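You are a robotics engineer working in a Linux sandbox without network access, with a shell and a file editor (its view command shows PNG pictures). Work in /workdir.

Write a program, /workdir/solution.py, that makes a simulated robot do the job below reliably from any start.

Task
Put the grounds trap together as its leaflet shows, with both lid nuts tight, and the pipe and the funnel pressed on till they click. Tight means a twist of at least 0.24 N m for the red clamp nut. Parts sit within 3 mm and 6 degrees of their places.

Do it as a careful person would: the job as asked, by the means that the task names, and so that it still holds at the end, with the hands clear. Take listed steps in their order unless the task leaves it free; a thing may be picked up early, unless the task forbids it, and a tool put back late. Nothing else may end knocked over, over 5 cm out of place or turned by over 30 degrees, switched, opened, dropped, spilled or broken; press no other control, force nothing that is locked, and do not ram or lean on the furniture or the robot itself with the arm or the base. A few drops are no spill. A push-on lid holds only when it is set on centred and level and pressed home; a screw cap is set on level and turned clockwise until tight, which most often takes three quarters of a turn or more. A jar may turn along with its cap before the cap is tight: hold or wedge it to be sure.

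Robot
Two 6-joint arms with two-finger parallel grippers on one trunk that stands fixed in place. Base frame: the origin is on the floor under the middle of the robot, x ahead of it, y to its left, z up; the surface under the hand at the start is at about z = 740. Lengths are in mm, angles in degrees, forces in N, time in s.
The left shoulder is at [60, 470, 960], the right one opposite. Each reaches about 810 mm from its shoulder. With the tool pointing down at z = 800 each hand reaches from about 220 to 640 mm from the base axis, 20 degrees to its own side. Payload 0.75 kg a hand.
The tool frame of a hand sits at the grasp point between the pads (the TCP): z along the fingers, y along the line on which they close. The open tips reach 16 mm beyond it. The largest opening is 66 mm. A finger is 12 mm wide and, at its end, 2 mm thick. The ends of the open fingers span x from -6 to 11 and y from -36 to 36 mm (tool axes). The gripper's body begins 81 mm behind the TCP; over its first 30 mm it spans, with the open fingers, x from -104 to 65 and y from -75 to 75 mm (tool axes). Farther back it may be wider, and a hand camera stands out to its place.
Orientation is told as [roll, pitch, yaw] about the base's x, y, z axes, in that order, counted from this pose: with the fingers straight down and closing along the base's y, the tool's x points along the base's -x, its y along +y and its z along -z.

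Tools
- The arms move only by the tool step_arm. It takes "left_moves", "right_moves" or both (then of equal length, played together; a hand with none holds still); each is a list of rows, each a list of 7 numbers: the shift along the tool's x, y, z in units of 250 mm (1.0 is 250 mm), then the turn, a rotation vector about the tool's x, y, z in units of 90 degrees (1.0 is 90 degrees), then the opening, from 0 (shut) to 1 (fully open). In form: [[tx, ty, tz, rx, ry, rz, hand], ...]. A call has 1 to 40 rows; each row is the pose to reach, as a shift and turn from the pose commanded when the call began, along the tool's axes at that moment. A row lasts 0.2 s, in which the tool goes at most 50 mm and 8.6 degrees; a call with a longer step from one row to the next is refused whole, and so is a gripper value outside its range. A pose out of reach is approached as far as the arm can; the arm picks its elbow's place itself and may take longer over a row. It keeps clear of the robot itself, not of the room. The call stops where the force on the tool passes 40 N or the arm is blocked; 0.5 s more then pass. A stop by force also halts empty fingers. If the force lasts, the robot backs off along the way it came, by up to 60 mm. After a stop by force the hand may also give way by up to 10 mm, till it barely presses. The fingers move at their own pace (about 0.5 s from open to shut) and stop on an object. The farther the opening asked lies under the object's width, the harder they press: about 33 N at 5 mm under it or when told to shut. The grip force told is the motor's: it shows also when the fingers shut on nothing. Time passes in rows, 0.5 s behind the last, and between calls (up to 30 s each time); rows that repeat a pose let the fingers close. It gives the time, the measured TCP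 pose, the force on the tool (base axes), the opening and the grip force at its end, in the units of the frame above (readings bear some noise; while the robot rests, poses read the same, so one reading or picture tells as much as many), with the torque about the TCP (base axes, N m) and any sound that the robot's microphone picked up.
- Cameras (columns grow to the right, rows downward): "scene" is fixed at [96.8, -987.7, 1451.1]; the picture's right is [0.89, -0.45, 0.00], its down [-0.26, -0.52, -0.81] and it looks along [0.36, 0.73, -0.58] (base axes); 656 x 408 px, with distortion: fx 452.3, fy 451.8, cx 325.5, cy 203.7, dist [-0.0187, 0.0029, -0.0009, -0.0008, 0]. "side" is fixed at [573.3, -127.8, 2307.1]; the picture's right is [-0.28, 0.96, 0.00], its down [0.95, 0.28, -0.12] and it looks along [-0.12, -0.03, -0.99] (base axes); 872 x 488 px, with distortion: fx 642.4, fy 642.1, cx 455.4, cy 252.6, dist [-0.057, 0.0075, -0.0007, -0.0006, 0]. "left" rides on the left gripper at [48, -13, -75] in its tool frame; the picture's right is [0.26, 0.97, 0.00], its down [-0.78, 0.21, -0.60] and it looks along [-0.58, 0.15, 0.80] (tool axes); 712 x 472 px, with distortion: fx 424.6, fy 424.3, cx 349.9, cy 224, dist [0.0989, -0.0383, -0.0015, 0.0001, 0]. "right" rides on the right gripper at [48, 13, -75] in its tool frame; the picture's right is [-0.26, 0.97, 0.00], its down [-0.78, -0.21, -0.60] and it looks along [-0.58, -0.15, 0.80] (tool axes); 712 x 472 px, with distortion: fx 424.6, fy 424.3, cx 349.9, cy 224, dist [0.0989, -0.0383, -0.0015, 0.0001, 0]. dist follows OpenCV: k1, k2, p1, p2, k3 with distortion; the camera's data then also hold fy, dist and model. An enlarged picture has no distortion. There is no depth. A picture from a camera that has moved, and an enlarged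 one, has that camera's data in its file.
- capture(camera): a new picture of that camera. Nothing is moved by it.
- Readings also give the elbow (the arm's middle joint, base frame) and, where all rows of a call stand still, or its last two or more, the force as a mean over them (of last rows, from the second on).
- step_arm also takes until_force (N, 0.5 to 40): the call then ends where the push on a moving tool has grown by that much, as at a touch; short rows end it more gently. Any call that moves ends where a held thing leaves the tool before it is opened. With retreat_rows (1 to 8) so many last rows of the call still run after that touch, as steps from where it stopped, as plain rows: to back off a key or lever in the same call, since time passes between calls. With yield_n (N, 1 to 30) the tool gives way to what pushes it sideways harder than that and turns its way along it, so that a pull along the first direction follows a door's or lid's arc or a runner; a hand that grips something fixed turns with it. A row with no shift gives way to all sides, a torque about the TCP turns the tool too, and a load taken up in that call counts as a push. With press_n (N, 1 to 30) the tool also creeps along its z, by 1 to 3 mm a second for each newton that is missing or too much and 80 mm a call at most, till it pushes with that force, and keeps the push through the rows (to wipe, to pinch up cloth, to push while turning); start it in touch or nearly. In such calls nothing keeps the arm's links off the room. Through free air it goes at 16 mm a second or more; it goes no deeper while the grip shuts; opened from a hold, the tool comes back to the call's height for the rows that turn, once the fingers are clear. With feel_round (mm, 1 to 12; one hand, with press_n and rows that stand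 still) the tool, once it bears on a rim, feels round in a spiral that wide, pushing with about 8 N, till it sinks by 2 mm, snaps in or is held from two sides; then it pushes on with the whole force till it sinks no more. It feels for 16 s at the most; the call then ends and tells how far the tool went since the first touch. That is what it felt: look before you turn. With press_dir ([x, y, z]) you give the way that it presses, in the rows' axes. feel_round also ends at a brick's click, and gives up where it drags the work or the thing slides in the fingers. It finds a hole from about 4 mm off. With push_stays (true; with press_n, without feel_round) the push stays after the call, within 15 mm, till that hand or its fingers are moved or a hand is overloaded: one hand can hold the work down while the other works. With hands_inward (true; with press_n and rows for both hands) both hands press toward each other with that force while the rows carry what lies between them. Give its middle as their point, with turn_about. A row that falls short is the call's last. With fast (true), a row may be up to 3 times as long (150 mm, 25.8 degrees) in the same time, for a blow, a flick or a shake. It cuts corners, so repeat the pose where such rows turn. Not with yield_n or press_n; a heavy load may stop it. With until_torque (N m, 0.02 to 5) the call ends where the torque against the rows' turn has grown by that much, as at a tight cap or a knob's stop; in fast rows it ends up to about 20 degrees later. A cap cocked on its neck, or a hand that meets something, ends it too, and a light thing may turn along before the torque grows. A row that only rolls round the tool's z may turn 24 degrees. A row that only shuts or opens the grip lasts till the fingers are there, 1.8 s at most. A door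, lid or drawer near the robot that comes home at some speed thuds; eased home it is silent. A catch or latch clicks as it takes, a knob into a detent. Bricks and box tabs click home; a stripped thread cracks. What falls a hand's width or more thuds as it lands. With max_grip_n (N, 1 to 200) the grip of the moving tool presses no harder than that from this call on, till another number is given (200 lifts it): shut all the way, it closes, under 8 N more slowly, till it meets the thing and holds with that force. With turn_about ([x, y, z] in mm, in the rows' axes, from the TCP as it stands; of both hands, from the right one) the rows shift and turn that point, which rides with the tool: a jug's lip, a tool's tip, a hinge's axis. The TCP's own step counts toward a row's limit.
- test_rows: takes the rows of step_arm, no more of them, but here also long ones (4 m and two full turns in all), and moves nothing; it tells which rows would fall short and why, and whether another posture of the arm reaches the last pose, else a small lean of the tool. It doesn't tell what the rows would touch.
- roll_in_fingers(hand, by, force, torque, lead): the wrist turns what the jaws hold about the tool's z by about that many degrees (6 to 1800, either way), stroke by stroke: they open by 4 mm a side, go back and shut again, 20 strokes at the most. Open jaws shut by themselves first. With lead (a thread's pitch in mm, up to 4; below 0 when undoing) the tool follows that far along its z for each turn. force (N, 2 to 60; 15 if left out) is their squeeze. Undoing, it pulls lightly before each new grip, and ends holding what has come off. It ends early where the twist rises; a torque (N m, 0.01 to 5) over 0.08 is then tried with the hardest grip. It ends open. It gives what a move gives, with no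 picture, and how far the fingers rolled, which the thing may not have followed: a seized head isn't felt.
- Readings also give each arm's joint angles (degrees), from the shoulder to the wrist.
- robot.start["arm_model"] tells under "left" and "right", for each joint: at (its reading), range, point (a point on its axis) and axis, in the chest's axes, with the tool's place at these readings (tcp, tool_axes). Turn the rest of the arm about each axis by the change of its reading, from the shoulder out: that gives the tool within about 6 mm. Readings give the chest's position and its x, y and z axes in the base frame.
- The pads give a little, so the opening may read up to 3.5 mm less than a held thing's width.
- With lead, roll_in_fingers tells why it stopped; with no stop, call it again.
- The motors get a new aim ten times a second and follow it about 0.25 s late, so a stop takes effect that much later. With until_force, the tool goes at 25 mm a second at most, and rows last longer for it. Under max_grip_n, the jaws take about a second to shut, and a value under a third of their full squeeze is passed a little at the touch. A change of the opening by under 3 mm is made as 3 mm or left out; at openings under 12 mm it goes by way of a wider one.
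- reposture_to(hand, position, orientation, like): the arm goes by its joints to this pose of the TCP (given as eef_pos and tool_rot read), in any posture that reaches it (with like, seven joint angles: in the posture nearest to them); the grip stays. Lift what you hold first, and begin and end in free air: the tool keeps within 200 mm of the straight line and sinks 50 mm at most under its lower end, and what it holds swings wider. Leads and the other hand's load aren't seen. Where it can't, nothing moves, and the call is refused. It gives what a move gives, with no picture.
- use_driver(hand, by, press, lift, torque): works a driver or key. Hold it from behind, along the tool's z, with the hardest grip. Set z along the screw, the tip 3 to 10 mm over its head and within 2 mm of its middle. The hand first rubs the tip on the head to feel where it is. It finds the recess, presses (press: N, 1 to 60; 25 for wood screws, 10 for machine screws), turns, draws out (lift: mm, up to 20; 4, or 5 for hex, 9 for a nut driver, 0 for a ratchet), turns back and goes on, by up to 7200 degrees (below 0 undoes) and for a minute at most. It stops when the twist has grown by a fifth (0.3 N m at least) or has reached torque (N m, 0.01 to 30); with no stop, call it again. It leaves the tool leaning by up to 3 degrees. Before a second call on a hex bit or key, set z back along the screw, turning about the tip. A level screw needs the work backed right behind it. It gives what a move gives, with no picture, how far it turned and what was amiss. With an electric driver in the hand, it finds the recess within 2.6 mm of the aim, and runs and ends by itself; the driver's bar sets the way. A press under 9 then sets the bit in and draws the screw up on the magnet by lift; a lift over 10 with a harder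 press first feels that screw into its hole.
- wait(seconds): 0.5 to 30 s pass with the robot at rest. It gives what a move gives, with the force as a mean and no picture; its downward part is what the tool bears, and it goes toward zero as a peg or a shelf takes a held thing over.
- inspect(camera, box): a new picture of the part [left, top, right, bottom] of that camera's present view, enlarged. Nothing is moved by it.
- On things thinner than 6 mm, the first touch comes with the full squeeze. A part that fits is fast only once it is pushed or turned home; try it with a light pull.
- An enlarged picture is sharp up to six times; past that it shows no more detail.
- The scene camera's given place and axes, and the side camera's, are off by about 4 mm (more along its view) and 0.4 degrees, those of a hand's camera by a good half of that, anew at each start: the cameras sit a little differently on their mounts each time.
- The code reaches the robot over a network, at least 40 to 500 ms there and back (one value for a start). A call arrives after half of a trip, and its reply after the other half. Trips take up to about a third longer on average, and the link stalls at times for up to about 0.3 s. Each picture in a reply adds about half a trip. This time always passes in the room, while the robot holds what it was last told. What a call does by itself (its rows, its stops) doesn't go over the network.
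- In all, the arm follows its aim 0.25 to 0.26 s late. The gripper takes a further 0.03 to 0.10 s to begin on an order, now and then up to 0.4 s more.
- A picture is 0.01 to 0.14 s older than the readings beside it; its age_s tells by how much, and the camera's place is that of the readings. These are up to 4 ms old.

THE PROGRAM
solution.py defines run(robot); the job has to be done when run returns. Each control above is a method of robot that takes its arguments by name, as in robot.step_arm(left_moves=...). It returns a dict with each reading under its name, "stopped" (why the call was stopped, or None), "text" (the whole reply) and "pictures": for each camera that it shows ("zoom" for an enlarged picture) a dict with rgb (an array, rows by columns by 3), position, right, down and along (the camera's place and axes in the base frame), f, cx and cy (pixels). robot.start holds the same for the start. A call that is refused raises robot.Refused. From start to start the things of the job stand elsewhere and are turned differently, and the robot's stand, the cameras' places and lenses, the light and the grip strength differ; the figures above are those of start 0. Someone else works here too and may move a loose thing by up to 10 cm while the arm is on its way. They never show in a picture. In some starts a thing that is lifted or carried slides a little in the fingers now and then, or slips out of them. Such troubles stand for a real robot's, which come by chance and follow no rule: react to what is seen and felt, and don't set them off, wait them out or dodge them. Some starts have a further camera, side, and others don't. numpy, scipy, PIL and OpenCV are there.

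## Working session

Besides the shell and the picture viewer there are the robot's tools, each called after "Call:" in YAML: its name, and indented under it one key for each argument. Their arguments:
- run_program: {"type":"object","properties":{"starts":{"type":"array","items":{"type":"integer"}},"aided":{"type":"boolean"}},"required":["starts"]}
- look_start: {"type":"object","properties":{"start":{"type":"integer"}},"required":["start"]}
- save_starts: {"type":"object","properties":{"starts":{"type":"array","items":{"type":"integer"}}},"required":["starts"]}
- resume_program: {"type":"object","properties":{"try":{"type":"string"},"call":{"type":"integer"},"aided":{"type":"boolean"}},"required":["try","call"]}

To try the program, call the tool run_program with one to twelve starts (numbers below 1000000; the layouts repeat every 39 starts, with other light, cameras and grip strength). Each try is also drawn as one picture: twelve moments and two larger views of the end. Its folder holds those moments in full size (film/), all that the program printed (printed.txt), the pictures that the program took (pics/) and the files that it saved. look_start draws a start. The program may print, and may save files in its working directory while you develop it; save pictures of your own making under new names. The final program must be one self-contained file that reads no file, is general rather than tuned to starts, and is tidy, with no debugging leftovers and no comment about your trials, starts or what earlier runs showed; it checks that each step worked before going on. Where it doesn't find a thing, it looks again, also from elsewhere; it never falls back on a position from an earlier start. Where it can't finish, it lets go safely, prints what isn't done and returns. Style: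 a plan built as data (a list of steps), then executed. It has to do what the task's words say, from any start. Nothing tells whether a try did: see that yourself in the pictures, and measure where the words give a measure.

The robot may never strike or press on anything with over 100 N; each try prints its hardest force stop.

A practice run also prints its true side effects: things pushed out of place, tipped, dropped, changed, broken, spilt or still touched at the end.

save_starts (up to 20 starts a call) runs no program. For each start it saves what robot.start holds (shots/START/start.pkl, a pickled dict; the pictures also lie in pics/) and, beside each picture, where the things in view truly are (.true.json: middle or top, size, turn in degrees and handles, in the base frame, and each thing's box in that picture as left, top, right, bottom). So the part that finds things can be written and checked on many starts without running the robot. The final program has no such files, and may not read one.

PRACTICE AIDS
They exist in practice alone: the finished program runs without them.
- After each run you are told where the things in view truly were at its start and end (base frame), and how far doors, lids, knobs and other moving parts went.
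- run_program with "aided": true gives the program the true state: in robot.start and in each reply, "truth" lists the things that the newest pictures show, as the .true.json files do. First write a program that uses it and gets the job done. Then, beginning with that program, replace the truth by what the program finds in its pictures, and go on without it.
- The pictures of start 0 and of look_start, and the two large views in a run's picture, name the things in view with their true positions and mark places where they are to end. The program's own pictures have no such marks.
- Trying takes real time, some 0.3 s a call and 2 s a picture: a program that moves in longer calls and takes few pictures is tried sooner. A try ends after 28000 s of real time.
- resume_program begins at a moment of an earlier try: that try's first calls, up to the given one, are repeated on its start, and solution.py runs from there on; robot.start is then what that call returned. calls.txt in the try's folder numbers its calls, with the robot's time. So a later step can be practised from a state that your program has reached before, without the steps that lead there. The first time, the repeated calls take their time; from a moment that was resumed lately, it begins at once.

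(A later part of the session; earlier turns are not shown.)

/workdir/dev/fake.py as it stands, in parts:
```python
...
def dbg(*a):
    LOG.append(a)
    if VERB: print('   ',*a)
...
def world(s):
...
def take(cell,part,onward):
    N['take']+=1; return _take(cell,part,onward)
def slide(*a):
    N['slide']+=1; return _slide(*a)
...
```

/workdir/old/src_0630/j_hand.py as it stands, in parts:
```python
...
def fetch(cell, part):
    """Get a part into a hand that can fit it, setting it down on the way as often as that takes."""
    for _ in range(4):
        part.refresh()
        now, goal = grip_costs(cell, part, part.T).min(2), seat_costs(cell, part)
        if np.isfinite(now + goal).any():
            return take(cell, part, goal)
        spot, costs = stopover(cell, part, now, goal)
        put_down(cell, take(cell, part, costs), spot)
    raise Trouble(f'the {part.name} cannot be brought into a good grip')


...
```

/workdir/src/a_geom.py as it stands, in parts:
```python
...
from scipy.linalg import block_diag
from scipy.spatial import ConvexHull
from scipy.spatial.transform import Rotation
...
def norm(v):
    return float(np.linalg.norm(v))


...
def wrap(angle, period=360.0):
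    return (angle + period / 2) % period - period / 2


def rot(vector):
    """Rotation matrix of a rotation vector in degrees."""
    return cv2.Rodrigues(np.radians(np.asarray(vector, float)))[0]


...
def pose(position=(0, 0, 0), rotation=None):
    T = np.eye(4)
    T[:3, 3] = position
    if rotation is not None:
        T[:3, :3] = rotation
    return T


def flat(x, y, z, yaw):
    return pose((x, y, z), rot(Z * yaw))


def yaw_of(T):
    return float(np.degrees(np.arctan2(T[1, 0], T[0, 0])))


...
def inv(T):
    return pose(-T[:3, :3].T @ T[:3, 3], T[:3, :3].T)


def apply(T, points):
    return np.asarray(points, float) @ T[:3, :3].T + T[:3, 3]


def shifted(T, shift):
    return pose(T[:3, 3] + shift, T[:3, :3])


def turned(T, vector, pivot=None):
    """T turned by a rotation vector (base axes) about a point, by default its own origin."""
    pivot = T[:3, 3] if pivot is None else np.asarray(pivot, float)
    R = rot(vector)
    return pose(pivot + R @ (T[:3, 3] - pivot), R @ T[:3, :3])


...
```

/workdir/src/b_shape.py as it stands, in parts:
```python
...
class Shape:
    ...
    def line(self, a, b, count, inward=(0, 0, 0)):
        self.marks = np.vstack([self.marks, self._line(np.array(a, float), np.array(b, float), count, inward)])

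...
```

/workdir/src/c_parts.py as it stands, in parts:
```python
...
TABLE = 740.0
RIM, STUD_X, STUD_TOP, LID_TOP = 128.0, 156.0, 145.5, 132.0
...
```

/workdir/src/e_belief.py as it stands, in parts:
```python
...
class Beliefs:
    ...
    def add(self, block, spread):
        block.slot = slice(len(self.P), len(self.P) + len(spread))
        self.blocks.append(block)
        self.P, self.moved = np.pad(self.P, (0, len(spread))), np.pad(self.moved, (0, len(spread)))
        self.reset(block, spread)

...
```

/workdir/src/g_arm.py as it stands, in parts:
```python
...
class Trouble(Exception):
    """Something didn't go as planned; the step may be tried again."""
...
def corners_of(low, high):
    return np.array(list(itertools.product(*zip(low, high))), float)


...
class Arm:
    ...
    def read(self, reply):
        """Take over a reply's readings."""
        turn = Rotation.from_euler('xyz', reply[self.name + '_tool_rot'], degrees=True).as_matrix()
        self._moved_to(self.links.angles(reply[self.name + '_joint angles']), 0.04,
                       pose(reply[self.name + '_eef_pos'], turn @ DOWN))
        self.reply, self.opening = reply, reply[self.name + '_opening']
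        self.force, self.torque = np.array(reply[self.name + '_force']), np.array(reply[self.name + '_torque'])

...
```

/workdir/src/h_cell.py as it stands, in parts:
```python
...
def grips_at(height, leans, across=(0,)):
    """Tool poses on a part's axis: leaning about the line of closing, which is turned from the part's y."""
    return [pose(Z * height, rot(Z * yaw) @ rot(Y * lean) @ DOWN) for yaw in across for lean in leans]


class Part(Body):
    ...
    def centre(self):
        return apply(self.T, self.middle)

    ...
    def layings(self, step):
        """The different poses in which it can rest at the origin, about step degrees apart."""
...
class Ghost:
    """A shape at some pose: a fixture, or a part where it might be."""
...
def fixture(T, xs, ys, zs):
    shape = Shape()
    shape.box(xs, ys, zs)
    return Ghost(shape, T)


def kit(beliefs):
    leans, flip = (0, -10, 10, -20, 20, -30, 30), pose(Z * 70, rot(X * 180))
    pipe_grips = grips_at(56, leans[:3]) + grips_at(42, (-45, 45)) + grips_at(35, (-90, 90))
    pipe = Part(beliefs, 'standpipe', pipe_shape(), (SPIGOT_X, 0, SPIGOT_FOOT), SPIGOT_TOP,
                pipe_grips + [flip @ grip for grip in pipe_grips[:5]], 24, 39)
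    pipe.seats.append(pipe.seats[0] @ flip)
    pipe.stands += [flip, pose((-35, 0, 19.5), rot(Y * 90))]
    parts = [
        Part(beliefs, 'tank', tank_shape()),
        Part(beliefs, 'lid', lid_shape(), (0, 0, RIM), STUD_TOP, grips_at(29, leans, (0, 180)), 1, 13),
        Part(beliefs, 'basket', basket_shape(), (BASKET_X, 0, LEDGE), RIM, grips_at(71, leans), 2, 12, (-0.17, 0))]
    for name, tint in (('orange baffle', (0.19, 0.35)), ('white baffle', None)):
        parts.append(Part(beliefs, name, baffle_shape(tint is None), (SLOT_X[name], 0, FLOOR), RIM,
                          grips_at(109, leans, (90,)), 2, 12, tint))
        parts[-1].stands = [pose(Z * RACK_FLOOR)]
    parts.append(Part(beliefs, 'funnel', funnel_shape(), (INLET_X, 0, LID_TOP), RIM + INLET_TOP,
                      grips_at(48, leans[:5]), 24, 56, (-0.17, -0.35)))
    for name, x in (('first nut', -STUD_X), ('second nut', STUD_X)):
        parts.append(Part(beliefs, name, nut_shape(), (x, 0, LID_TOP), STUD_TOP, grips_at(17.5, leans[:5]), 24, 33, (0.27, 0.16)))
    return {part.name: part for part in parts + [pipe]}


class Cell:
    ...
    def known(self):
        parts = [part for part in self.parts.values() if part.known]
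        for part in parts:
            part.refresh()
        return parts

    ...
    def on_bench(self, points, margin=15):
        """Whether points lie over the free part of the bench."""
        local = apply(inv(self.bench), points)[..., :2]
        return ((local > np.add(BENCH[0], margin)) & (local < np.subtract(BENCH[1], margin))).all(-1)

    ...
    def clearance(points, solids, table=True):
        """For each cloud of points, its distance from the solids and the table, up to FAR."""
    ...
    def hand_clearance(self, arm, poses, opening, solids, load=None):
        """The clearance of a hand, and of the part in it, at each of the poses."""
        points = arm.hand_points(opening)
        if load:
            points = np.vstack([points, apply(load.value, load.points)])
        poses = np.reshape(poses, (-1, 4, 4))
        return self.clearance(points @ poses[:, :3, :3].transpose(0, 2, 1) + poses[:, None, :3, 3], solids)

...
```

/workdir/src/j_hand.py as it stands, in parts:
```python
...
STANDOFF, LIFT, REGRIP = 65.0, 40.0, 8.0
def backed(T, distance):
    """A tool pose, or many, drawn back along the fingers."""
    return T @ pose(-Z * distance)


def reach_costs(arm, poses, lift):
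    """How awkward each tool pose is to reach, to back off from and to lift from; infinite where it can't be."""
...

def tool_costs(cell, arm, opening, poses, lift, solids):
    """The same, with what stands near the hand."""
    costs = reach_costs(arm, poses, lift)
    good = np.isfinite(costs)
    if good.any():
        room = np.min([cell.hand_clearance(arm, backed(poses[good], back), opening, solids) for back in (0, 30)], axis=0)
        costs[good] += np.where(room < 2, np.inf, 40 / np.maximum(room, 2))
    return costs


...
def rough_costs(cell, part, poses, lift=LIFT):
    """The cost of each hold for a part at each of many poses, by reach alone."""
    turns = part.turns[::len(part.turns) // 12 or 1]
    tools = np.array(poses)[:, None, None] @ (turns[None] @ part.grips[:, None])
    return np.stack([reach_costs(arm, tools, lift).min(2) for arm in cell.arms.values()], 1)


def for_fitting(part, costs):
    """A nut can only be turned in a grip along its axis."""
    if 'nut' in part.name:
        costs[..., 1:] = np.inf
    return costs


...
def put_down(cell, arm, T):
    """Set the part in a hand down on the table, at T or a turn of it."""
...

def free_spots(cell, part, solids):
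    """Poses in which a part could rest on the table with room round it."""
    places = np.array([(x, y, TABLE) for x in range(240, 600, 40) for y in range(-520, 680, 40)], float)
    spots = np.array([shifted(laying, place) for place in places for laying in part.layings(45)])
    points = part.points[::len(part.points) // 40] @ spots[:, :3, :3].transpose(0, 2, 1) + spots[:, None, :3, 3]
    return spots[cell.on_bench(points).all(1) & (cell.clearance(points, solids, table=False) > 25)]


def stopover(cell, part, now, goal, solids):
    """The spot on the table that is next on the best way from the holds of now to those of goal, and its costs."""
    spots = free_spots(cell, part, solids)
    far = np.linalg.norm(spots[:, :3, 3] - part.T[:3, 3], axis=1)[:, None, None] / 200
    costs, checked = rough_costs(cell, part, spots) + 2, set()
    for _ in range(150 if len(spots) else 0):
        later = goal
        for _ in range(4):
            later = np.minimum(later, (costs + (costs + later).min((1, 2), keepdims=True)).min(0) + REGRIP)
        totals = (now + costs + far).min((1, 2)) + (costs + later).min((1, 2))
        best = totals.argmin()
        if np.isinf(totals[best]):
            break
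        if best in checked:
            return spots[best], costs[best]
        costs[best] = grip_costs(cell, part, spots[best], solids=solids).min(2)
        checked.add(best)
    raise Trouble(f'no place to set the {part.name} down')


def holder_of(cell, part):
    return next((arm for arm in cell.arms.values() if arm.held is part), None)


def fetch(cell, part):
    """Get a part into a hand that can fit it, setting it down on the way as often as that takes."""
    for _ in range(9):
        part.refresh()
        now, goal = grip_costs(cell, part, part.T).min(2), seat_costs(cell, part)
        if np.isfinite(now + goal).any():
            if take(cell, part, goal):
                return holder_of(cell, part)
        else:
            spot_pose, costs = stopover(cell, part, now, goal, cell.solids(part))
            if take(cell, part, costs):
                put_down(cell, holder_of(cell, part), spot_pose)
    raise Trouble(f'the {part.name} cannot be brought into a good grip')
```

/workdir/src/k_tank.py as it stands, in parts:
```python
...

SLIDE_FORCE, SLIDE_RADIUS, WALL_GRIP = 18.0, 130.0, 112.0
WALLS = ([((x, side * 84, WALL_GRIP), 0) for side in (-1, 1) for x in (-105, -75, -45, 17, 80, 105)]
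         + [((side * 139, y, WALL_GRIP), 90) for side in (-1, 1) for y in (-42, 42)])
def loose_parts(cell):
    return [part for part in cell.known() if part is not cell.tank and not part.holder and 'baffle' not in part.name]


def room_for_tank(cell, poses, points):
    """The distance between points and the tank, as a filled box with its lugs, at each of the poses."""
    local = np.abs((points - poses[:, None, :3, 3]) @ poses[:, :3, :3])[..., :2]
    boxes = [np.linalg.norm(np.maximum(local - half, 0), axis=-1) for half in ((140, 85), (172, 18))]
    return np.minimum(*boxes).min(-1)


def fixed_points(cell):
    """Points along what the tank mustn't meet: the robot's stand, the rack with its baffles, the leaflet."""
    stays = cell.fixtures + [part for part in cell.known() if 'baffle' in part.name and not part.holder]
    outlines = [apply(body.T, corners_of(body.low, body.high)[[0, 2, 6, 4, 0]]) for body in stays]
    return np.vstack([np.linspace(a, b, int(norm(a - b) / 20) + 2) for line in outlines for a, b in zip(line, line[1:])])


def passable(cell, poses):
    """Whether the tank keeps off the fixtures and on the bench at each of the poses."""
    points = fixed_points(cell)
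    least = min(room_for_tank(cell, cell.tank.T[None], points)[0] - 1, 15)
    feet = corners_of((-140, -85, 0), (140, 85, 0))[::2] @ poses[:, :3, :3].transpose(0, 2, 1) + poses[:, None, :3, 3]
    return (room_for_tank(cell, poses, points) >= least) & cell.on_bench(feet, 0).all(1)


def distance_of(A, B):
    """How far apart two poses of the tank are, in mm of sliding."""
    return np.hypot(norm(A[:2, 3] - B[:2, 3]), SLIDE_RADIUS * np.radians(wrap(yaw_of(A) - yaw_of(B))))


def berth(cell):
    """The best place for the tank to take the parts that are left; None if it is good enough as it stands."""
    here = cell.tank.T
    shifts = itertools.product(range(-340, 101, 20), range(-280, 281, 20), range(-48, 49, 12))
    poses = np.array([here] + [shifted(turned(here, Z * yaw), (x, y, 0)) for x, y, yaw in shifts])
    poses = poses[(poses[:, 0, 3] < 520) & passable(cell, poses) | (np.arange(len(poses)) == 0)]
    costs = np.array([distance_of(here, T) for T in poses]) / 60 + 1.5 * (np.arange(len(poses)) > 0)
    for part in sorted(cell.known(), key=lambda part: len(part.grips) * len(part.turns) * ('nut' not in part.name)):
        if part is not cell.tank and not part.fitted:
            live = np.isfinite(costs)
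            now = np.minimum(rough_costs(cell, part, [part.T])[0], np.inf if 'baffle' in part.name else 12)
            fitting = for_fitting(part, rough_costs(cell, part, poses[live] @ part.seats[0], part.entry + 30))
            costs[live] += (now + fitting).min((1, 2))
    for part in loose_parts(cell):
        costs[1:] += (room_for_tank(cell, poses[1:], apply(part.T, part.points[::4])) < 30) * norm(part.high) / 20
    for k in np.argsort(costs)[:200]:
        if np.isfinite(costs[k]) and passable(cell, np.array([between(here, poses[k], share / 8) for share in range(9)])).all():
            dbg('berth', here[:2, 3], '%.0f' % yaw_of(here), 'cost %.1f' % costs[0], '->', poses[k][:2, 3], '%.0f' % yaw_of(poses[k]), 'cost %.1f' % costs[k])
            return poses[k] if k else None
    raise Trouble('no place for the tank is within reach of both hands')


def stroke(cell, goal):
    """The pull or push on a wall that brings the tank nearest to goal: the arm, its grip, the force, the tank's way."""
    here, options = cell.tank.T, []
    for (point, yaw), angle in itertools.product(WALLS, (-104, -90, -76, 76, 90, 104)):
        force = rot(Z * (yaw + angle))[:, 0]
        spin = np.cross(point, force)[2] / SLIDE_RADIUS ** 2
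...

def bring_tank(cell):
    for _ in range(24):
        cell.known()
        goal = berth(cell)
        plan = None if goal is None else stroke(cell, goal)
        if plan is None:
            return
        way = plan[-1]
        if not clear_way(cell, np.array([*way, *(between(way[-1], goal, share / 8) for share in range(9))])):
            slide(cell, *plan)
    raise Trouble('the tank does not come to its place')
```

```bash
cd /workdir; cat > /tmp/t.py <<'E'
import sys; sys.argv=['x']
exec(open('/workdir/dev/fake.py').read().split("if _name==")[0])
cell=world(0); here=cell.tank.T
shifts = itertools.product(range(-340, 101, 20), range(-280, 281, 20), range(-48, 49, 12))
poses = np.array([here] + [shifted(turned(here, Z * yaw), (x, y, 0)) for x, y, yaw in shifts])
ok=(poses[:, 0, 3] < 520) & passable(cell, poses); print(ok.sum(), cell.bench)
poses=poses[ok]; tot=0
for part in cell.known():
    if part is cell.tank: continue
    now = np.minimum(rough_costs(cell, part, [part.T])[0], np.inf if 'baffle' in part.name else 12)
    fitting = for_fitting(part, rough_costs(cell, part, poses @ part.seats[0], part.entry + 30))
    c=(now+fitting).min((1,2)); tot=tot+c
    print(part.name, now.round(1).tolist(), np.isfinite(c).sum(), np.isfinite(tot).sum())
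E
python3 /tmp/t.py
```

```text
1224 [[  1.   0.   0. 520.]
 [  0.   1.   0.  97.]
 [  0.   0.   1. 740.]
 [  0.   0.   0.   1.]]
lid [[12.0, 12.0, 12.0, 12.0, 12.0, 12.0, 12.0, 12.0, 12.0, 12.0, 12.0, 12.0, 12.0, 12.0], [0.4, 1.7, 1.5, 2.9, 5.3, 4.2, 9.5, 0.3, 1.5, 1.4, 5.3, 2.5, 9.5, 3.6]] 1224 1224
basket [[2.5, 2.1, 2.1, 2.7, 2.7, 3.5, 3.5], [12.0, 12.0, 12.0, 12.0, 12.0, 12.0, 12.0]] 1224 1224
orange baffle [[2.3, 2.0, 2.0, 2.7, 2.7, 3.5, 3.5], [inf, inf, inf, inf, inf, inf, inf]] 6 6
white baffle [[inf, 3.2, 3.2, 3.2, 3.2, 3.8, 3.8], [inf, inf, inf, inf, inf, inf, inf]] 16 6
funnel [[12.0, 2.5, 2.6, 2.8, 2.9], [0.5, 1.4, 1.4, 2.4, 2.4]] 1218 6
first nut [[12.0, 12.0, 12.0, 12.0, 12.0], [0.3, 1.3, 1.3, 2.3, 2.3]] 992 6
second nut [[0.4, 1.3, 1.4, 2.3, 2.3], [1.3, 1.7, 1.8, 2.5, 2.6]] 1210 6
standpipe [[12.0, 12.0, 12.0, 12.0, 12.0, 3.4, 0.4, 12.0, 12.0, 12.0, 12.0, 12.0], [12.0, 12.0, 12.0, 12.0, 12.0, 12.0, 12.0, 12.0, 12.0, 12.0, 12.0, 12.0]] 1224 6
```

View /workdir/v/plan.png

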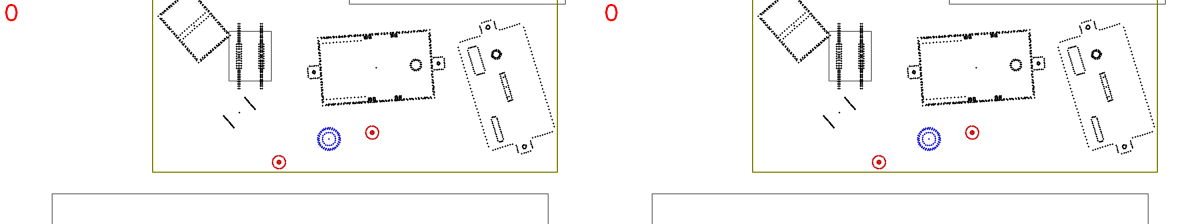

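```bash
cd /workdir; cat > /tmp/t.py <<'E'
import sys; sys.argv=['x']
exec(open('/workdir/dev/fake.py').read().split("if _name==")[0])
def plot2(cell,tag,T):
    im=np.full((760,1500,3),255,np.uint8); f=lambda p:np.rint(np.c_[(800-p[:,1]),(880-p[:,0])]).astype(np.int32)
    for b in cell.fixtures: cv2.polylines(im,[f(apply(b.T,corners_of(b.low,b.high)[[0,2,6,4]]))],True,(128,128,128),3)
    cv2.polylines(im,[f(apply(cell.bench,corners_of((*BENCH[0],0),(*BENCH[1],0))[[0,2,6,4]]))],True,(0,128,128),3)
    for p in cell.known():
        for u in f(apply(p.T,p.points)): cv2.circle(im,tuple(u),4,(0,0,200) if 'nut' in p.name else (200,0,0) if p.name=='funnel' else (0,0,0),-1)
    if T is not None:
        cv2.polylines(im,[f(apply(T,corners_of((-140,-85,0),(140,85,0))[[0,2,6,4]]))],True,(0,180,0),6); cv2.circle(im,tuple(f(apply(T,[(100,0,0)]))[0]),14,(0,180,0),5)
    cv2.putText(im,tag,(10,70),0,2.4,(0,0,255),5); return cv2.resize(im,None,fx=.24,fy=.24,interpolation=cv2.INTER_AREA)
ims=[]
for s in range(39):
    cell=world(s); here=cell.tank.T
    shifts = itertools.product(range(-340, 101, 20), range(-280, 281, 20), range(-48, 49, 12))
    poses = np.array([here] + [shifted(turned(here, Z * yaw), (x, y, 0)) for x, y, yaw in shifts])
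    poses = poses[(poses[:, 0, 3] < 520) & passable(cell, poses) | (np.arange(len(poses)) == 0)]
    costs = np.array([distance_of(here, T) for T in poses]) / 60 + 1.5 * (np.arange(len(poses)) > 0)
    bad=[]
    for part in cell.known():
        if part is cell.tank: continue
        now = np.minimum(rough_costs(cell, part, [part.T])[0], np.inf if 'baffle' in part.name else 12)
        fitting = for_fitting(part, rough_costs(cell, part, poses @ part.seats[0], part.entry + 22))
        c=(now+fitting).min((1,2)); costs=costs+c
        if c[0]>12: bad.append(part.name[:4]+('!' if np.isinf(c[0]) else ''))
    for part in loose_parts(cell):
        costs[1:] += (room_for_tank(cell, poses[1:], apply(part.T, part.points[::4])) < 30) * norm(part.high) / 20
    k=costs.argmin(); print(s,here[:2,3].round(),round(yaw_of(here)),'%.0f'%costs[0],bad,'->',np.isfinite(costs).sum(),poses[k][:2,3].round(),round(yaw_of(poses[k])),'%.0f'%costs[k],flush=True)
    ims.append(plot2(cell,str(s),poses[k] if k else None))
ims.append(ims[0]*0)
cv2.imwrite('/workdir/v/plan.png',np.vstack([np.hstack(ims[i:i+5]) for i in range(0,40,5)]))
E
python3 /tmp/t.py
```

```text
0 [ 491. -190.] -86 inf ['bask', 'oran!', 'whit!', 'firs!', 'stan'] -> 6 [331.  50.] -86 63
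1 [ 479. -122.] -89 inf ['bask', 'oran!', 'whit!', 'firs!', 'stan'] -> 14 [279.  18.] -89 40
2 [438.  85.] 95 46 ['lid'] -> 339 [318.  65.] 83 35
3 [548. 100.] -8 inf ['lid', 'oran!', 'seco!'] -> 278 [388. 300.] -56 50
4 [420. 141.] -95 inf ['lid', 'seco!', 'stan'] -> 302 [360.  81.] -107 33
5 [ 517. -166.] -81 inf ['bask', 'oran!', 'whit!', 'firs!'] -> 5 [337.  14.] -81 71
6 [472. -83.] -90 inf ['oran!', 'whit!', 'firs!', 'stan'] -> 15 [332.  57.] -90 57
7 [479. -88.] -103 inf ['bask', 'oran!', 'whit!', 'funn', 'firs!', 'stan'] -> 14 [319.  52.] -91 46
8 [607. 292.] 174 inf ['lid', 'whit!', 'funn!', 'firs!'] -> 734 [447. 292.] -138 35
9 [456.  85.] 82 61 ['lid', 'firs'] -> 364 [356. 105.] 46 33
10 [491. 184.] -91 inf ['lid', 'seco!', 'stan'] -> 461 [431. 184.] -115 36
11 [520. 240.] -81 inf ['lid', 'seco!'] -> 465 [460. 240.] -105 33
12 [444.  78.] -91 42 ['lid'] -> 282 [364.  78.] -103 34
13 [ 474. -121.] -85 inf ['oran!', 'whit!', 'funn', 'firs!', 'stan'] -> 2 [294.  19.] -85 39
14 [579. 255.] 169 inf ['lid', 'whit!', 'funn!', 'firs!', 'seco'] -> 1092 [379. 315.] -155 45
15 [433.  92.] 91 44 ['lid'] -> 423 [273.  72.] 91 32
16 [478. 276.] 36 56 ['lid', 'firs', 'seco', 'stan'] -> 2332 [418. 276.] 36 55
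17 [443. -53.] -88 inf ['oran!', 'whit!', 'firs', 'stan'] -> 50 [283.  47.] -88 48
18 [ 459. -102.] -92 inf ['oran!', 'whit!', 'firs!', 'stan'] -> 20 [339.  18.] -92 55
19 [519. -68.] -100 inf ['bask!', 'oran!', 'whit!', 'funn!', 'firs!'] -> 12 [339.  72.] -88 43
20 [513. 125.] -88 inf ['lid', 'seco!'] -> 261 [393. 105.] -136 37
21 [479. 196.] -89 inf ['lid', 'seco!'] -> 594 [359. 116.] -125 34
22 [ 465. -112.] -81 inf ['oran!', 'whit!', 'firs!'] -> 8 [305.  28.] -81 51
23 [478. 183.] -93 inf ['lid', 'seco!'] -> 457 [438. 183.] -117 45
24 [ 539. -112.] -92 inf ['bask!', 'oran!', 'whit!', 'funn!', 'firs!', 'stan'] -> 10 [339. -12.] -92 47
25 [469. 168.] -90 inf ['lid', 'seco!', 'stan'] -> 467 [329. 128.] -114 34
26 [ 501. -148.] -83 inf ['bask', 'oran!', 'whit!', 'firs!', 'stan'] -> 9 [341.  -8.] -95 46
27 [466. -63.] -91 inf ['oran!', 'whit!', 'seco', 'stan'] -> 62 [286. 137.] -91 37
28 [429.  82.] -102 37 ['lid'] -> 288 [349.  42.] -126 29
29 [571. 124.] -2 inf ['lid', 'oran!', 'seco!'] -> 754 [391. 224.] 22 40
30 [ 507. -109.] -92 inf ['bask', 'oran!', 'whit!', 'firs!', 'stan'] -> 16 [327.  71.] -92 48
31 [520.  52.] 0 inf ['lid', 'oran!', 'seco!'] -> 494 [340.  52.] 48 38
32 [448. 166.] -95 inf ['lid', 'seco!'] -> 441 [368. 106.] -131 33
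33 [431. -79.] -97 inf ['oran!', 'whit!', 'stan'] -> 10 [291.  61.] -85 35
34 [404. 119.] -89 32 ['lid'] -> 269 [284.  59.] -89 27
35 [575. 114.] -174 inf ['lid', 'bask!', 'whit!', 'funn!', 'firs!', 'seco'] -> 809 [335.  54.] -126 41
36 [503. -53.] -87 inf ['oran!', 'whit!', 'firs', 'stan'] -> 49 [323.  47.] -87 52
37 [449. -26.] -97 inf ['oran!'] -> 52 [289.  54.] -85 30
38 [516.  13.] 2 inf ['lid', 'oran!', 'whit!', 'seco!', 'stan'] -> 443 [336.  73.] 50 53
```

View /workdir/v/plan.png

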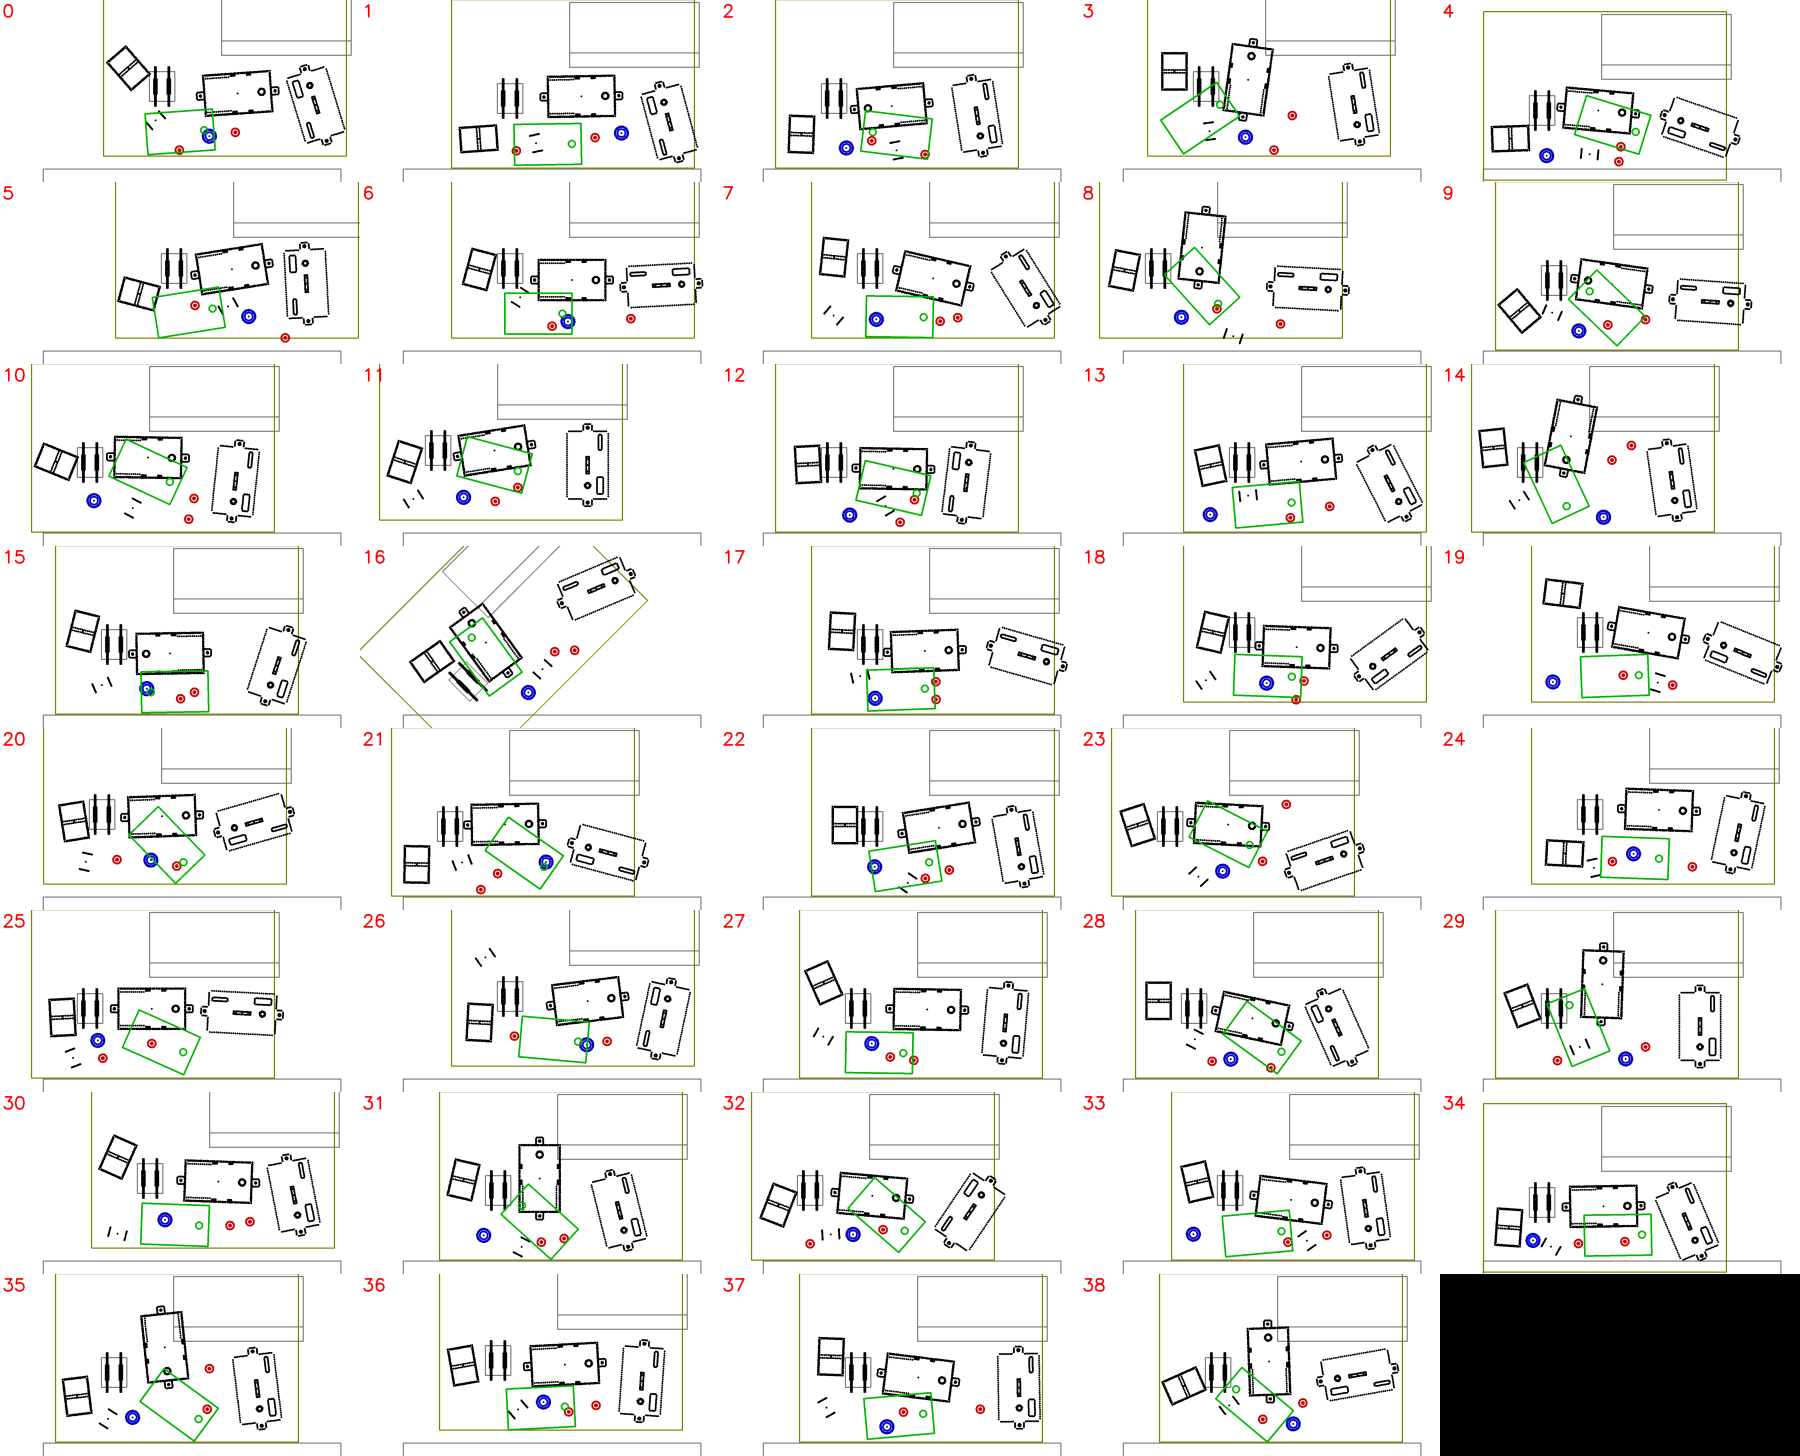

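```bash
cd /workdir; python3 - <<'E'
s=open('src/j_hand.py').read()
a=s.index('def tool_costs'); b=s.index('def for_fitting')
s=s[:a]+'''def room_costs(cell, arm, opening, poses, solids):
    """How cramped the hand is at each tool pose, and on its way there."""
    room = np.min([cell.hand_clearance(arm, backed(poses, back), opening, solids) for back in (0, 30)], axis=0)
    return np.where(room < 2, np.inf, 40 / np.maximum(room, 2)).reshape(poses.shape[:-2])


def tool_costs(cell, arm, opening, poses, lift, solids):
    costs = reach_costs(arm, poses, lift)
    good = np.isfinite(costs)
    if good.any():
        costs[good] += room_costs(cell, arm, opening, poses[good], solids)
    return costs


def grip_costs(cell, part, T, lift=LIFT, solids=None):
    """The cost of each arm, grip and turn for a part at pose T."""
    poses = T @ part.turns[None] @ part.grips[:, None]
    solids = cell.solids(part) if solids is None else solids
    return np.array([tool_costs(cell, arm, part.opening, poses, lift, solids) for arm in cell.arms.values()])


def rough_costs(cell, part, poses, lift=LIFT, seat=None):
    """The cost of each hold for a part at each of many poses, by reach and by the room at a seat in the tank."""
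    holds, costs = part.turns[None, ::len(part.turns) // 12 or 1] @ part.grips[:, None], []
    for arm in cell.arms.values():
        room = np.zeros(holds.shape[:2])
        if seat is not None:
            room = for_fitting(part, room_costs(cell, arm, part.opening, cell.tank.T @ seat @ holds, [cell.tank]).T).T
        each, good = np.full((len(poses), *room.shape), np.inf), np.isfinite(room)
        each[:, good] = reach_costs(arm, np.array(poses)[:, None] @ holds[good], lift) + room[good]
        costs.append(each.min(2))
    return np.stack(costs, 1)


def fitting_costs(cell, part, tanks):
    """The cost of each hold for fitting a part, with the tank at each of many poses."""
    return np.min([rough_costs(cell, part, tanks @ seat, part.entry + 25, seat) for seat in part.seats], axis=0)


'''+s[b:]
open('src/j_hand.py','w').write(s)

s=open('src/k_tank.py').read()
a=s.index('def fixed_points'); b=s.index('def slide')
s=s[:a]+'''def passable(cell, poses):
    """Whether the tank stays on the bench, off the robot's stand and the rack, and short of the leaflet."""
    stays = cell.fixtures[:2] + [part for part in cell.known() if 'baffle' in part.name and not part.holder]
    outlines = [apply(body.T, corners_of(body.low, body.high)[[0, 2, 6, 4, 0]]) for body in stays]
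    points = np.vstack([np.linspace(a, b, int(norm(a - b) / 22) + 2) for line in outlines for a, b in zip(line, line[1:])])
    poses = np.concatenate([cell.tank.T[None], poses])
    feet = corners_of((-140, -85, 0), (140, 85, 0))[::2] @ poses[:, :3, :3].transpose(0, 2, 1) + poses[:, None, :3, 3]
    room, depth = room_for_tank(cell, poses, points), apply(inv(cell.bench), feet)[..., 0].max(1)
    return ((room >= min(room[0] - 1, 18)) & (depth < max(depth[0] + 5, 125)) & cell.on_bench(feet, -10).all(1))[1:]


class Chart:
    """How hard the rest of the job is with the tank at the poses of a grid: if it stays there, and at best."""

    STEPS, BEFORE, AFTER, HOPELESS = np.array([20, 20, 10]), np.array([16, 13, 7]), np.array([2, 13, 7]), 200.0

    def __init__(self, cell):
        self.here, shape = cell.tank.T, tuple(self.BEFORE + self.AFTER + 1)
        shifts = (np.indices(shape).reshape(3, -1).T - self.BEFORE) * self.STEPS
        turns = {yaw: turned(self.here, Z * yaw) for yaw in set(shifts[:, 2])}
        poses = np.array([shifted(turns[yaw], (x, y, 0)) for x, y, yaw in shifts])
        free = passable(cell, poses)
        stay, toll = np.where(free, 0.0, np.inf), np.ones(len(poses))
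        for part in cell.known():
            if part is not cell.tank and not part.fitted:
                live = np.isfinite(stay)
                now = np.minimum(rough_costs(cell, part, [part.T])[0], np.inf if 'baffle' in part.name else REGRIP + 3)
                stay[live] += (now + fitting_costs(cell, part, poses[live])).min((1, 2))
        for part in loose_parts(cell):
            met = room_for_tank(cell, poses[free], apply(part.T, part.points[::len(part.points) // 30])) < MARGIN
            toll[free] += met * norm(part.high) / 60
            stay[free] += met * REGRIP / 2
        self.poses, self.stay = poses.reshape(*shape, 4, 4), stay.reshape(shape)
        self.toll = np.where(free, toll / 3, np.inf).reshape(shape)
        moves = np.linalg.norm(np.indices((3, 3, 3)) - 1, axis=0)
        self.best = self.stay
        for _ in range(40):
            around = [np.roll(np.pad(self.best, 1, constant_values=np.inf), np.subtract(index, 1), (0, 1, 2))[1:-1, 1:-1, 1:-1]
                      + self.toll * move for index, move in np.ndenumerate(moves) if move]
            self.best = np.minimum(self.best, np.min(around, axis=0))

    def _index(self, T):
        return np.r_[T[:2, 3] - self.here[:2, 3], wrap(yaw_of(T) - yaw_of(self.here))] / self.STEPS + self.BEFORE

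    def prospects(self, poses):
        """The best that can be had from each pose."""
        index, known = np.array([self._index(T) for T in poses]).T, np.isfinite(self.best)
        weight = map_coordinates(known.astype(float), index, order=1)
        value = map_coordinates(np.where(known, self.best, 0), index, order=1) / np.maximum(weight, 1e-9)
        return np.where(weight > 0.1, value + 1.5 * (1 - weight), self.HOPELESS)

    def way_on(self, T):
        """The poses by which the tank would best go on from T."""
        index, way = np.rint(self._index(T)).astype(int), []
        while not way or self.best[tuple(index)] < self.stay[tuple(index)]:
            near = np.clip(index + np.indices((3, 3, 3)).reshape(3, -1).T - 1, 0, self.BEFORE + self.AFTER)
            index = near[self.best[tuple(near.T)].argmin()]
            way.append(self.poses[tuple(index)])
        return way


def strokes(cell, chart):
    """The pulls and pushes on the walls that pay, best first: the point, the wall's turn, the force, the tank's way."""
    here, options = cell.tank.T, []
    now = chart.best[tuple(chart.BEFORE)] + min(chart.stay[tuple(chart.BEFORE)] - chart.best[tuple(chart.BEFORE)] - 5, -0.3)
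    for (point, yaw), angle in itertools.product(WALLS, (-110, -90, -70, 70, 90, 110)):
        force = rot(Z * (yaw + angle))[:, 0]
        spin = np.cross(point, force)[2] / SLIDE_RADIUS ** 2
        share = 5 / norm(force + spin * np.cross(Z, point))
        way = np.array(list(itertools.accumulate([here] + [flat(*force * share, np.degrees(spin * share))] * 30, np.matmul)))
        left = np.where(np.cumprod(passable(cell, way)), chart.prospects(way), np.inf)
        for count in {left[:limit].argmin() + 1 for limit in (8, 16, 31)}:
            if count > 2 and left[count - 1] < now:
                options.append((left[count - 1] + abs(abs(angle) - 90) / 100, point, yaw, force, way[:count]))
    return [option[1:] for option in sorted(options, key=lambda option: option[0])]


def next_stroke(cell, chart):
    """The best stroke that a hand can make: the arm, its grip, the force, the tank's way."""
    for point, yaw, force, way in strokes(cell, chart):
        grips = pose(point) @ np.array(grips_at(0, (0, -15, 15, -28, 28), (yaw, yaw + 180)))
        costs = [tool_costs(cell, arm, 24, way[0] @ grips, LIFT, cell.solids()) + reach_costs(arm, way[-1] @ grips, LIFT)
                 + room_costs(cell, arm, 24, way[-1] @ grips, cell.solids(cell.tank)) for arm in cell.arms.values()]
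        side, grip = np.unravel_index(np.argmin(costs), np.shape(costs))
        if costs[side][grip] < 30:
            return list(cell.arms.values())[side], grips[grip], force, way
    return None


def clear_way(cell, way):
    """Set one part aside that lies in the tank's way or would be hemmed in by it; tells whether there was one."""
    for part in sorted(loose_parts(cell), key=lambda part: part.centre()[0]):
        beside = cell.solids(part, cell.tank) + [Ghost(cell.tank.shape, way[-1])]
        if (room_for_tank(cell, way, apply(part.T, part.points)).min() < MARGIN
                or grip_costs(cell, part, part.T, solids=beside).min() > 20):
            now = grip_costs(cell, part, part.T).min(2)
            if np.isfinite(now).any():
                swept = [fixture(T, (-175, 175), (-95, 95), (0, RIM + 18)) for T in (*way[::4], way[-1])]
                spot_pose, costs = stopover(cell, part, now, fitting_costs(cell, part, way[-1:])[0], cell.solids(part) + swept)
                if take(cell, part, costs):
                    put_down(cell, holder_of(cell, part), spot_pose)
                return True
    return False


'''+s[b:s.index('def bring_tank')]+'''def bring_tank(cell):
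    for _ in range(10):
        cell.known()
        chart = Chart(cell)
        stroke = next_stroke(cell, chart)
        dbg('chart', cell.tank.T[:2, 3], '%.0f stay %.1f best %.1f' % (yaw_of(cell.tank.T), chart.stay[tuple(chart.BEFORE)], chart.best[tuple(chart.BEFORE)]),
            'goal', chart.way_on(cell.tank.T)[-1][:2, 3], '%.0f' % yaw_of(chart.way_on(cell.tank.T)[-1]), stroke and (stroke[-1][-1][:2, 3], '%.0f' % yaw_of(stroke[-1][-1])))
        if stroke is None:
            if np.isinf(chart.stay[tuple(chart.BEFORE)]):
                break
            return
        way = np.array([*stroke[-1], *chart.way_on(stroke[-1][-1])])
        if any(not clear_way(cell, way) for _ in range(8)):
            slide(cell, *stroke)
    raise Trouble('the tank cannot be brought within reach')
'''
s=s.replace("SLIDE_FORCE, SLIDE_RADIUS, WALL_GRIP = 18.0, 130.0, 112.0","SLIDE_FORCE, SLIDE_RADIUS, WALL_GRIP, MARGIN = 18.0, 130.0, 112.0, 20.0")
open('src/k_tank.py','w').write(s)
s=open('src/a_geom.py').read()
s=s.replace("from scipy.spatial import ConvexHull","from scipy.ndimage import map_coordinates\nfrom scipy.spatial import ConvexHull")
open('src/a_geom.py','w').write(s)
s=open('src/h_cell.py').read()
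s=s.replace("grips_at(109, leans, (90,))","grips_at(109, (*leans, -40, 40), (90,))")
open('src/h_cell.py','w').write(s)
E
export OMP_NUM_THREADS=1 OPENBLAS_NUM_THREADS=1; time python3 dev/fake.py 0 v 2>&1 | grep -v 'lined up\|put down\|lowered\|set in\|pushed'| tail -70
```

```text
Traceback (most recent call last):
  File "/workdir/dev/fake.py", line 61, in <module>
    globals()[row[1].__name__](cell,*[cell.parts[row[2]]] if row[2] else [])
    ~~~~~~~~~~~~~~~~~~~~~~~~~~^^^^^^^^^^^^^^^^^^^^^^^^^^^^^^^^^^^^^^^^^^^^^^
  File "/workdir/src/k_tank.py", line 164, in bring_tank
    if any(not clear_way(cell, way) for _ in range(8)):
       ~~~^^^^^^^^^^^^^^^^^^^^^^^^^^^^^^^^^^^^^^^^^^^^
  File "/workdir/src/k_tank.py", line 164, in <genexpr>
    if any(not clear_way(cell, way) for _ in range(8)):
               ~~~~~~~~~^^^^^^^^^^^
  File "/workdir/src/k_tank.py", line 121, in clear_way
    spot_pose, costs = stopover(cell, part, now, fitting_costs(cell, part, way[-1:])[0], cell.solids(part) + swept)
                       ~~~~~~~~^^^^^^^^^^^^^^^^^^^^^^^^^^^^^^^^^^^^^^^^^^^^^^^^^^^^^^^^^^^^^^^^^^^^^^^^^^^^^^^^^^^^
  File "/workdir/src/j_hand.py", line 178, in stopover
    raise Trouble(f'no place to set the {part.name} down')
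sol.Trouble: no place to set the first nut down
bring the tank within reach 0s
    chart [ 491. -190.] -86 stay inf best 86.2 goal [331.  30.] -86 (array([ 372.49, -133.01]), '-106')
    grasp second nut right 0 12 miss [-0.  0. -0. -0.  0. -0.] open 32 cost 13.0
    grasp funnel left 2 17 miss [ 0.  0. -0.  0.  0.  0.] open 55 cost 6.5
0 FAIL bring the tank within reach: no place to set the first nut down calls 26 pics 2 takes 2 (clear -1) slides 0 arms 99  cpu 10 [ 491. -190.] -86 maxcost 13
real	0m11.079s
user	0m10.308s
sys	0m0.621s
```

```bash
cd /workdir; python3 - <<'E'
s=open('src/j_hand.py').read()
a=s.index('def free_spots'); b=s.index('def holder_of')
s=s[:a]+'''def free_spots(cell, part, solids):
    """Poses in which a part could rest on the table, and whether there is room round each among the solids."""
    step = 30 if norm(part.high) < 80 else 40
    places = np.array([(x, y, TABLE) for x in range(225, 600, step) for y in range(-540, 680, step)], float)
    spots = np.array([shifted(laying, place) for place in places for laying in part.layings(45)])
    points = part.points[::len(part.points) // 40] @ spots[:, :3, :3].transpose(0, 2, 1) + spots[:, None, :3, 3]
    free = cell.on_bench(points).all(1) & (cell.clearance(points, cell.solids(part), table=False) > 22)
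    return spots[free], cell.clearance(points[free], solids, table=False) > 22


def regripped(goal, costs):
    """What each hold costs on to goal, if the part may be set down and gripped anew at spots with these costs."""
    for _ in range(3 * bool(len(costs))):
        goal = np.minimum(goal, (costs + (costs + goal).min((1, 2), keepdims=True)).min(0) + REGRIP)
    return goal


def stopover(cell, part, now, goal, swept=()):
    """The spot on the table that is next on the best way from the holds of now to those of goal, and its costs.

    On that way the part has to rest once where it is clear of the swept solids.
    """
    spots, clear = free_spots(cell, part, swept)
    far = np.linalg.norm(spots[:, :3, 3] - part.T[:3, 3], axis=1)[:, None, None] / 200
    costs, checked = rough_costs(cell, part, spots) + 1, set()
    for _ in range(250 if clear.any() else 0):
        rest = (costs + regripped(goal, costs[clear])).min((1, 2))
        aside = (costs + rest[:, None, None])[clear].min(0) + REGRIP
        rest = np.where(clear, rest, (costs + regripped(aside, costs)).min((1, 2)))
        totals = (now + costs + far).min((1, 2)) + rest
        best = totals.argmin()
        if np.isinf(totals[best]):
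            break
        if best in checked:
            return spots[best], costs[best]
        costs[best] = grip_costs(cell, part, spots[best], solids=cell.solids(part) + list(swept) * int(clear[best])).min(2)
        checked.add(best)
    raise Trouble(f'no place to set the {part.name} down')


def pair_nuts(cell, tank):
    """Give each nut the stud on its own side, with the tank at a pose."""
    one, other = cell.parts['first nut'], cell.parts['second nut']
    sides = (one.centre() - other.centre())[1] * (tank @ (one.seats[0] - other.seats[0]))[1, 3]
    if sides < 0 and not one.holder and not other.holder:
        one.seats, other.seats = other.seats, one.seats


'''+s[b:]
s=s.replace("stopover(cell, part, now, goal, cell.solids(part))","stopover(cell, part, now, goal)")
open('src/j_hand.py','w').write(s)
s=open('src/k_tank.py').read()
s=s.replace("[0], cell.solids(part) + swept)","[0], swept)")
s=s.replace("""        if any(not clear_way(cell, way) for _ in range(8)):""","""        pair_nuts(cell, way[-1])
        if any(not clear_way(cell, way) for _ in range(10)):""")
s=s.replace("""        chart = Chart(cell)
""","""        pair_nuts(cell, cell.tank.T)
        chart = Chart(cell)
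""")
open('src/k_tank.py','w').write(s)
E
export OMP_NUM_THREADS=1 OPENBLAS_NUM_THREADS=1; time python3 dev/fake.py 0 v 2>&1 | grep -v 'lined up\|put down\|lowered\|set in\|pushed'| tail -70
```

```text
Traceback (most recent call last):
  File "/workdir/dev/fake.py", line 61, in <module>
    globals()[row[1].__name__](cell,*[cell.parts[row[2]]] if row[2] else [])
    ~~~~~~~~~~~~~~~~~~~~~~~~~~^^^^^^^^^^^^^^^^^^^^^^^^^^^^^^^^^^^^^^^^^^^^^^
  File "/workdir/src/k_tank.py", line 166, in bring_tank
    if any(not clear_way(cell, way) for _ in range(10)):
       ~~~^^^^^^^^^^^^^^^^^^^^^^^^^^^^^^^^^^^^^^^^^^^^^
  File "/workdir/src/k_tank.py", line 166, in <genexpr>
    if any(not clear_way(cell, way) for _ in range(10)):
               ~~~~~~~~~^^^^^^^^^^^
  File "/workdir/src/k_tank.py", line 121, in clear_way
    spot_pose, costs = stopover(cell, part, now, fitting_costs(cell, part, way[-1:])[0], swept)
                       ~~~~~~~~^^^^^^^^^^^^^^^^^^^^^^^^^^^^^^^^^^^^^^^^^^^^^^^^^^^^^^^^^^^^^^^^
  File "/workdir/src/j_hand.py", line 190, in stopover
    raise Trouble(f'no place to set the {part.name} down')
sol.Trouble: no place to set the standpipe down
bring the tank within reach 0s
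    chart [ 491. -190.] -86 stay inf best 74.6 goal [331.  30.] -86 (array([ 372.49, -133.01]), '-106')
    grasp second nut left 0 14 miss [-0. -0.  0.  0.  0.  0.] open 32 cost 11.4
    grasp funnel left 2 17 miss [ 0.  0. -0.  0.  0.  0.] open 55 cost 6.9
    grasp first nut right 0 20 miss [-0. -0.  0. -0.  0.  0.] open 32 cost 11.7
0 FAIL bring the tank within reach: no place to set the standpipe down calls 37 pics 3 takes 3 (clear -1) slides 0 arms 99  cpu 34 [ 491. -190.] -86 maxcost 12
real	0m35.148s
user	0m34.320s
sys	0m0.675s
```

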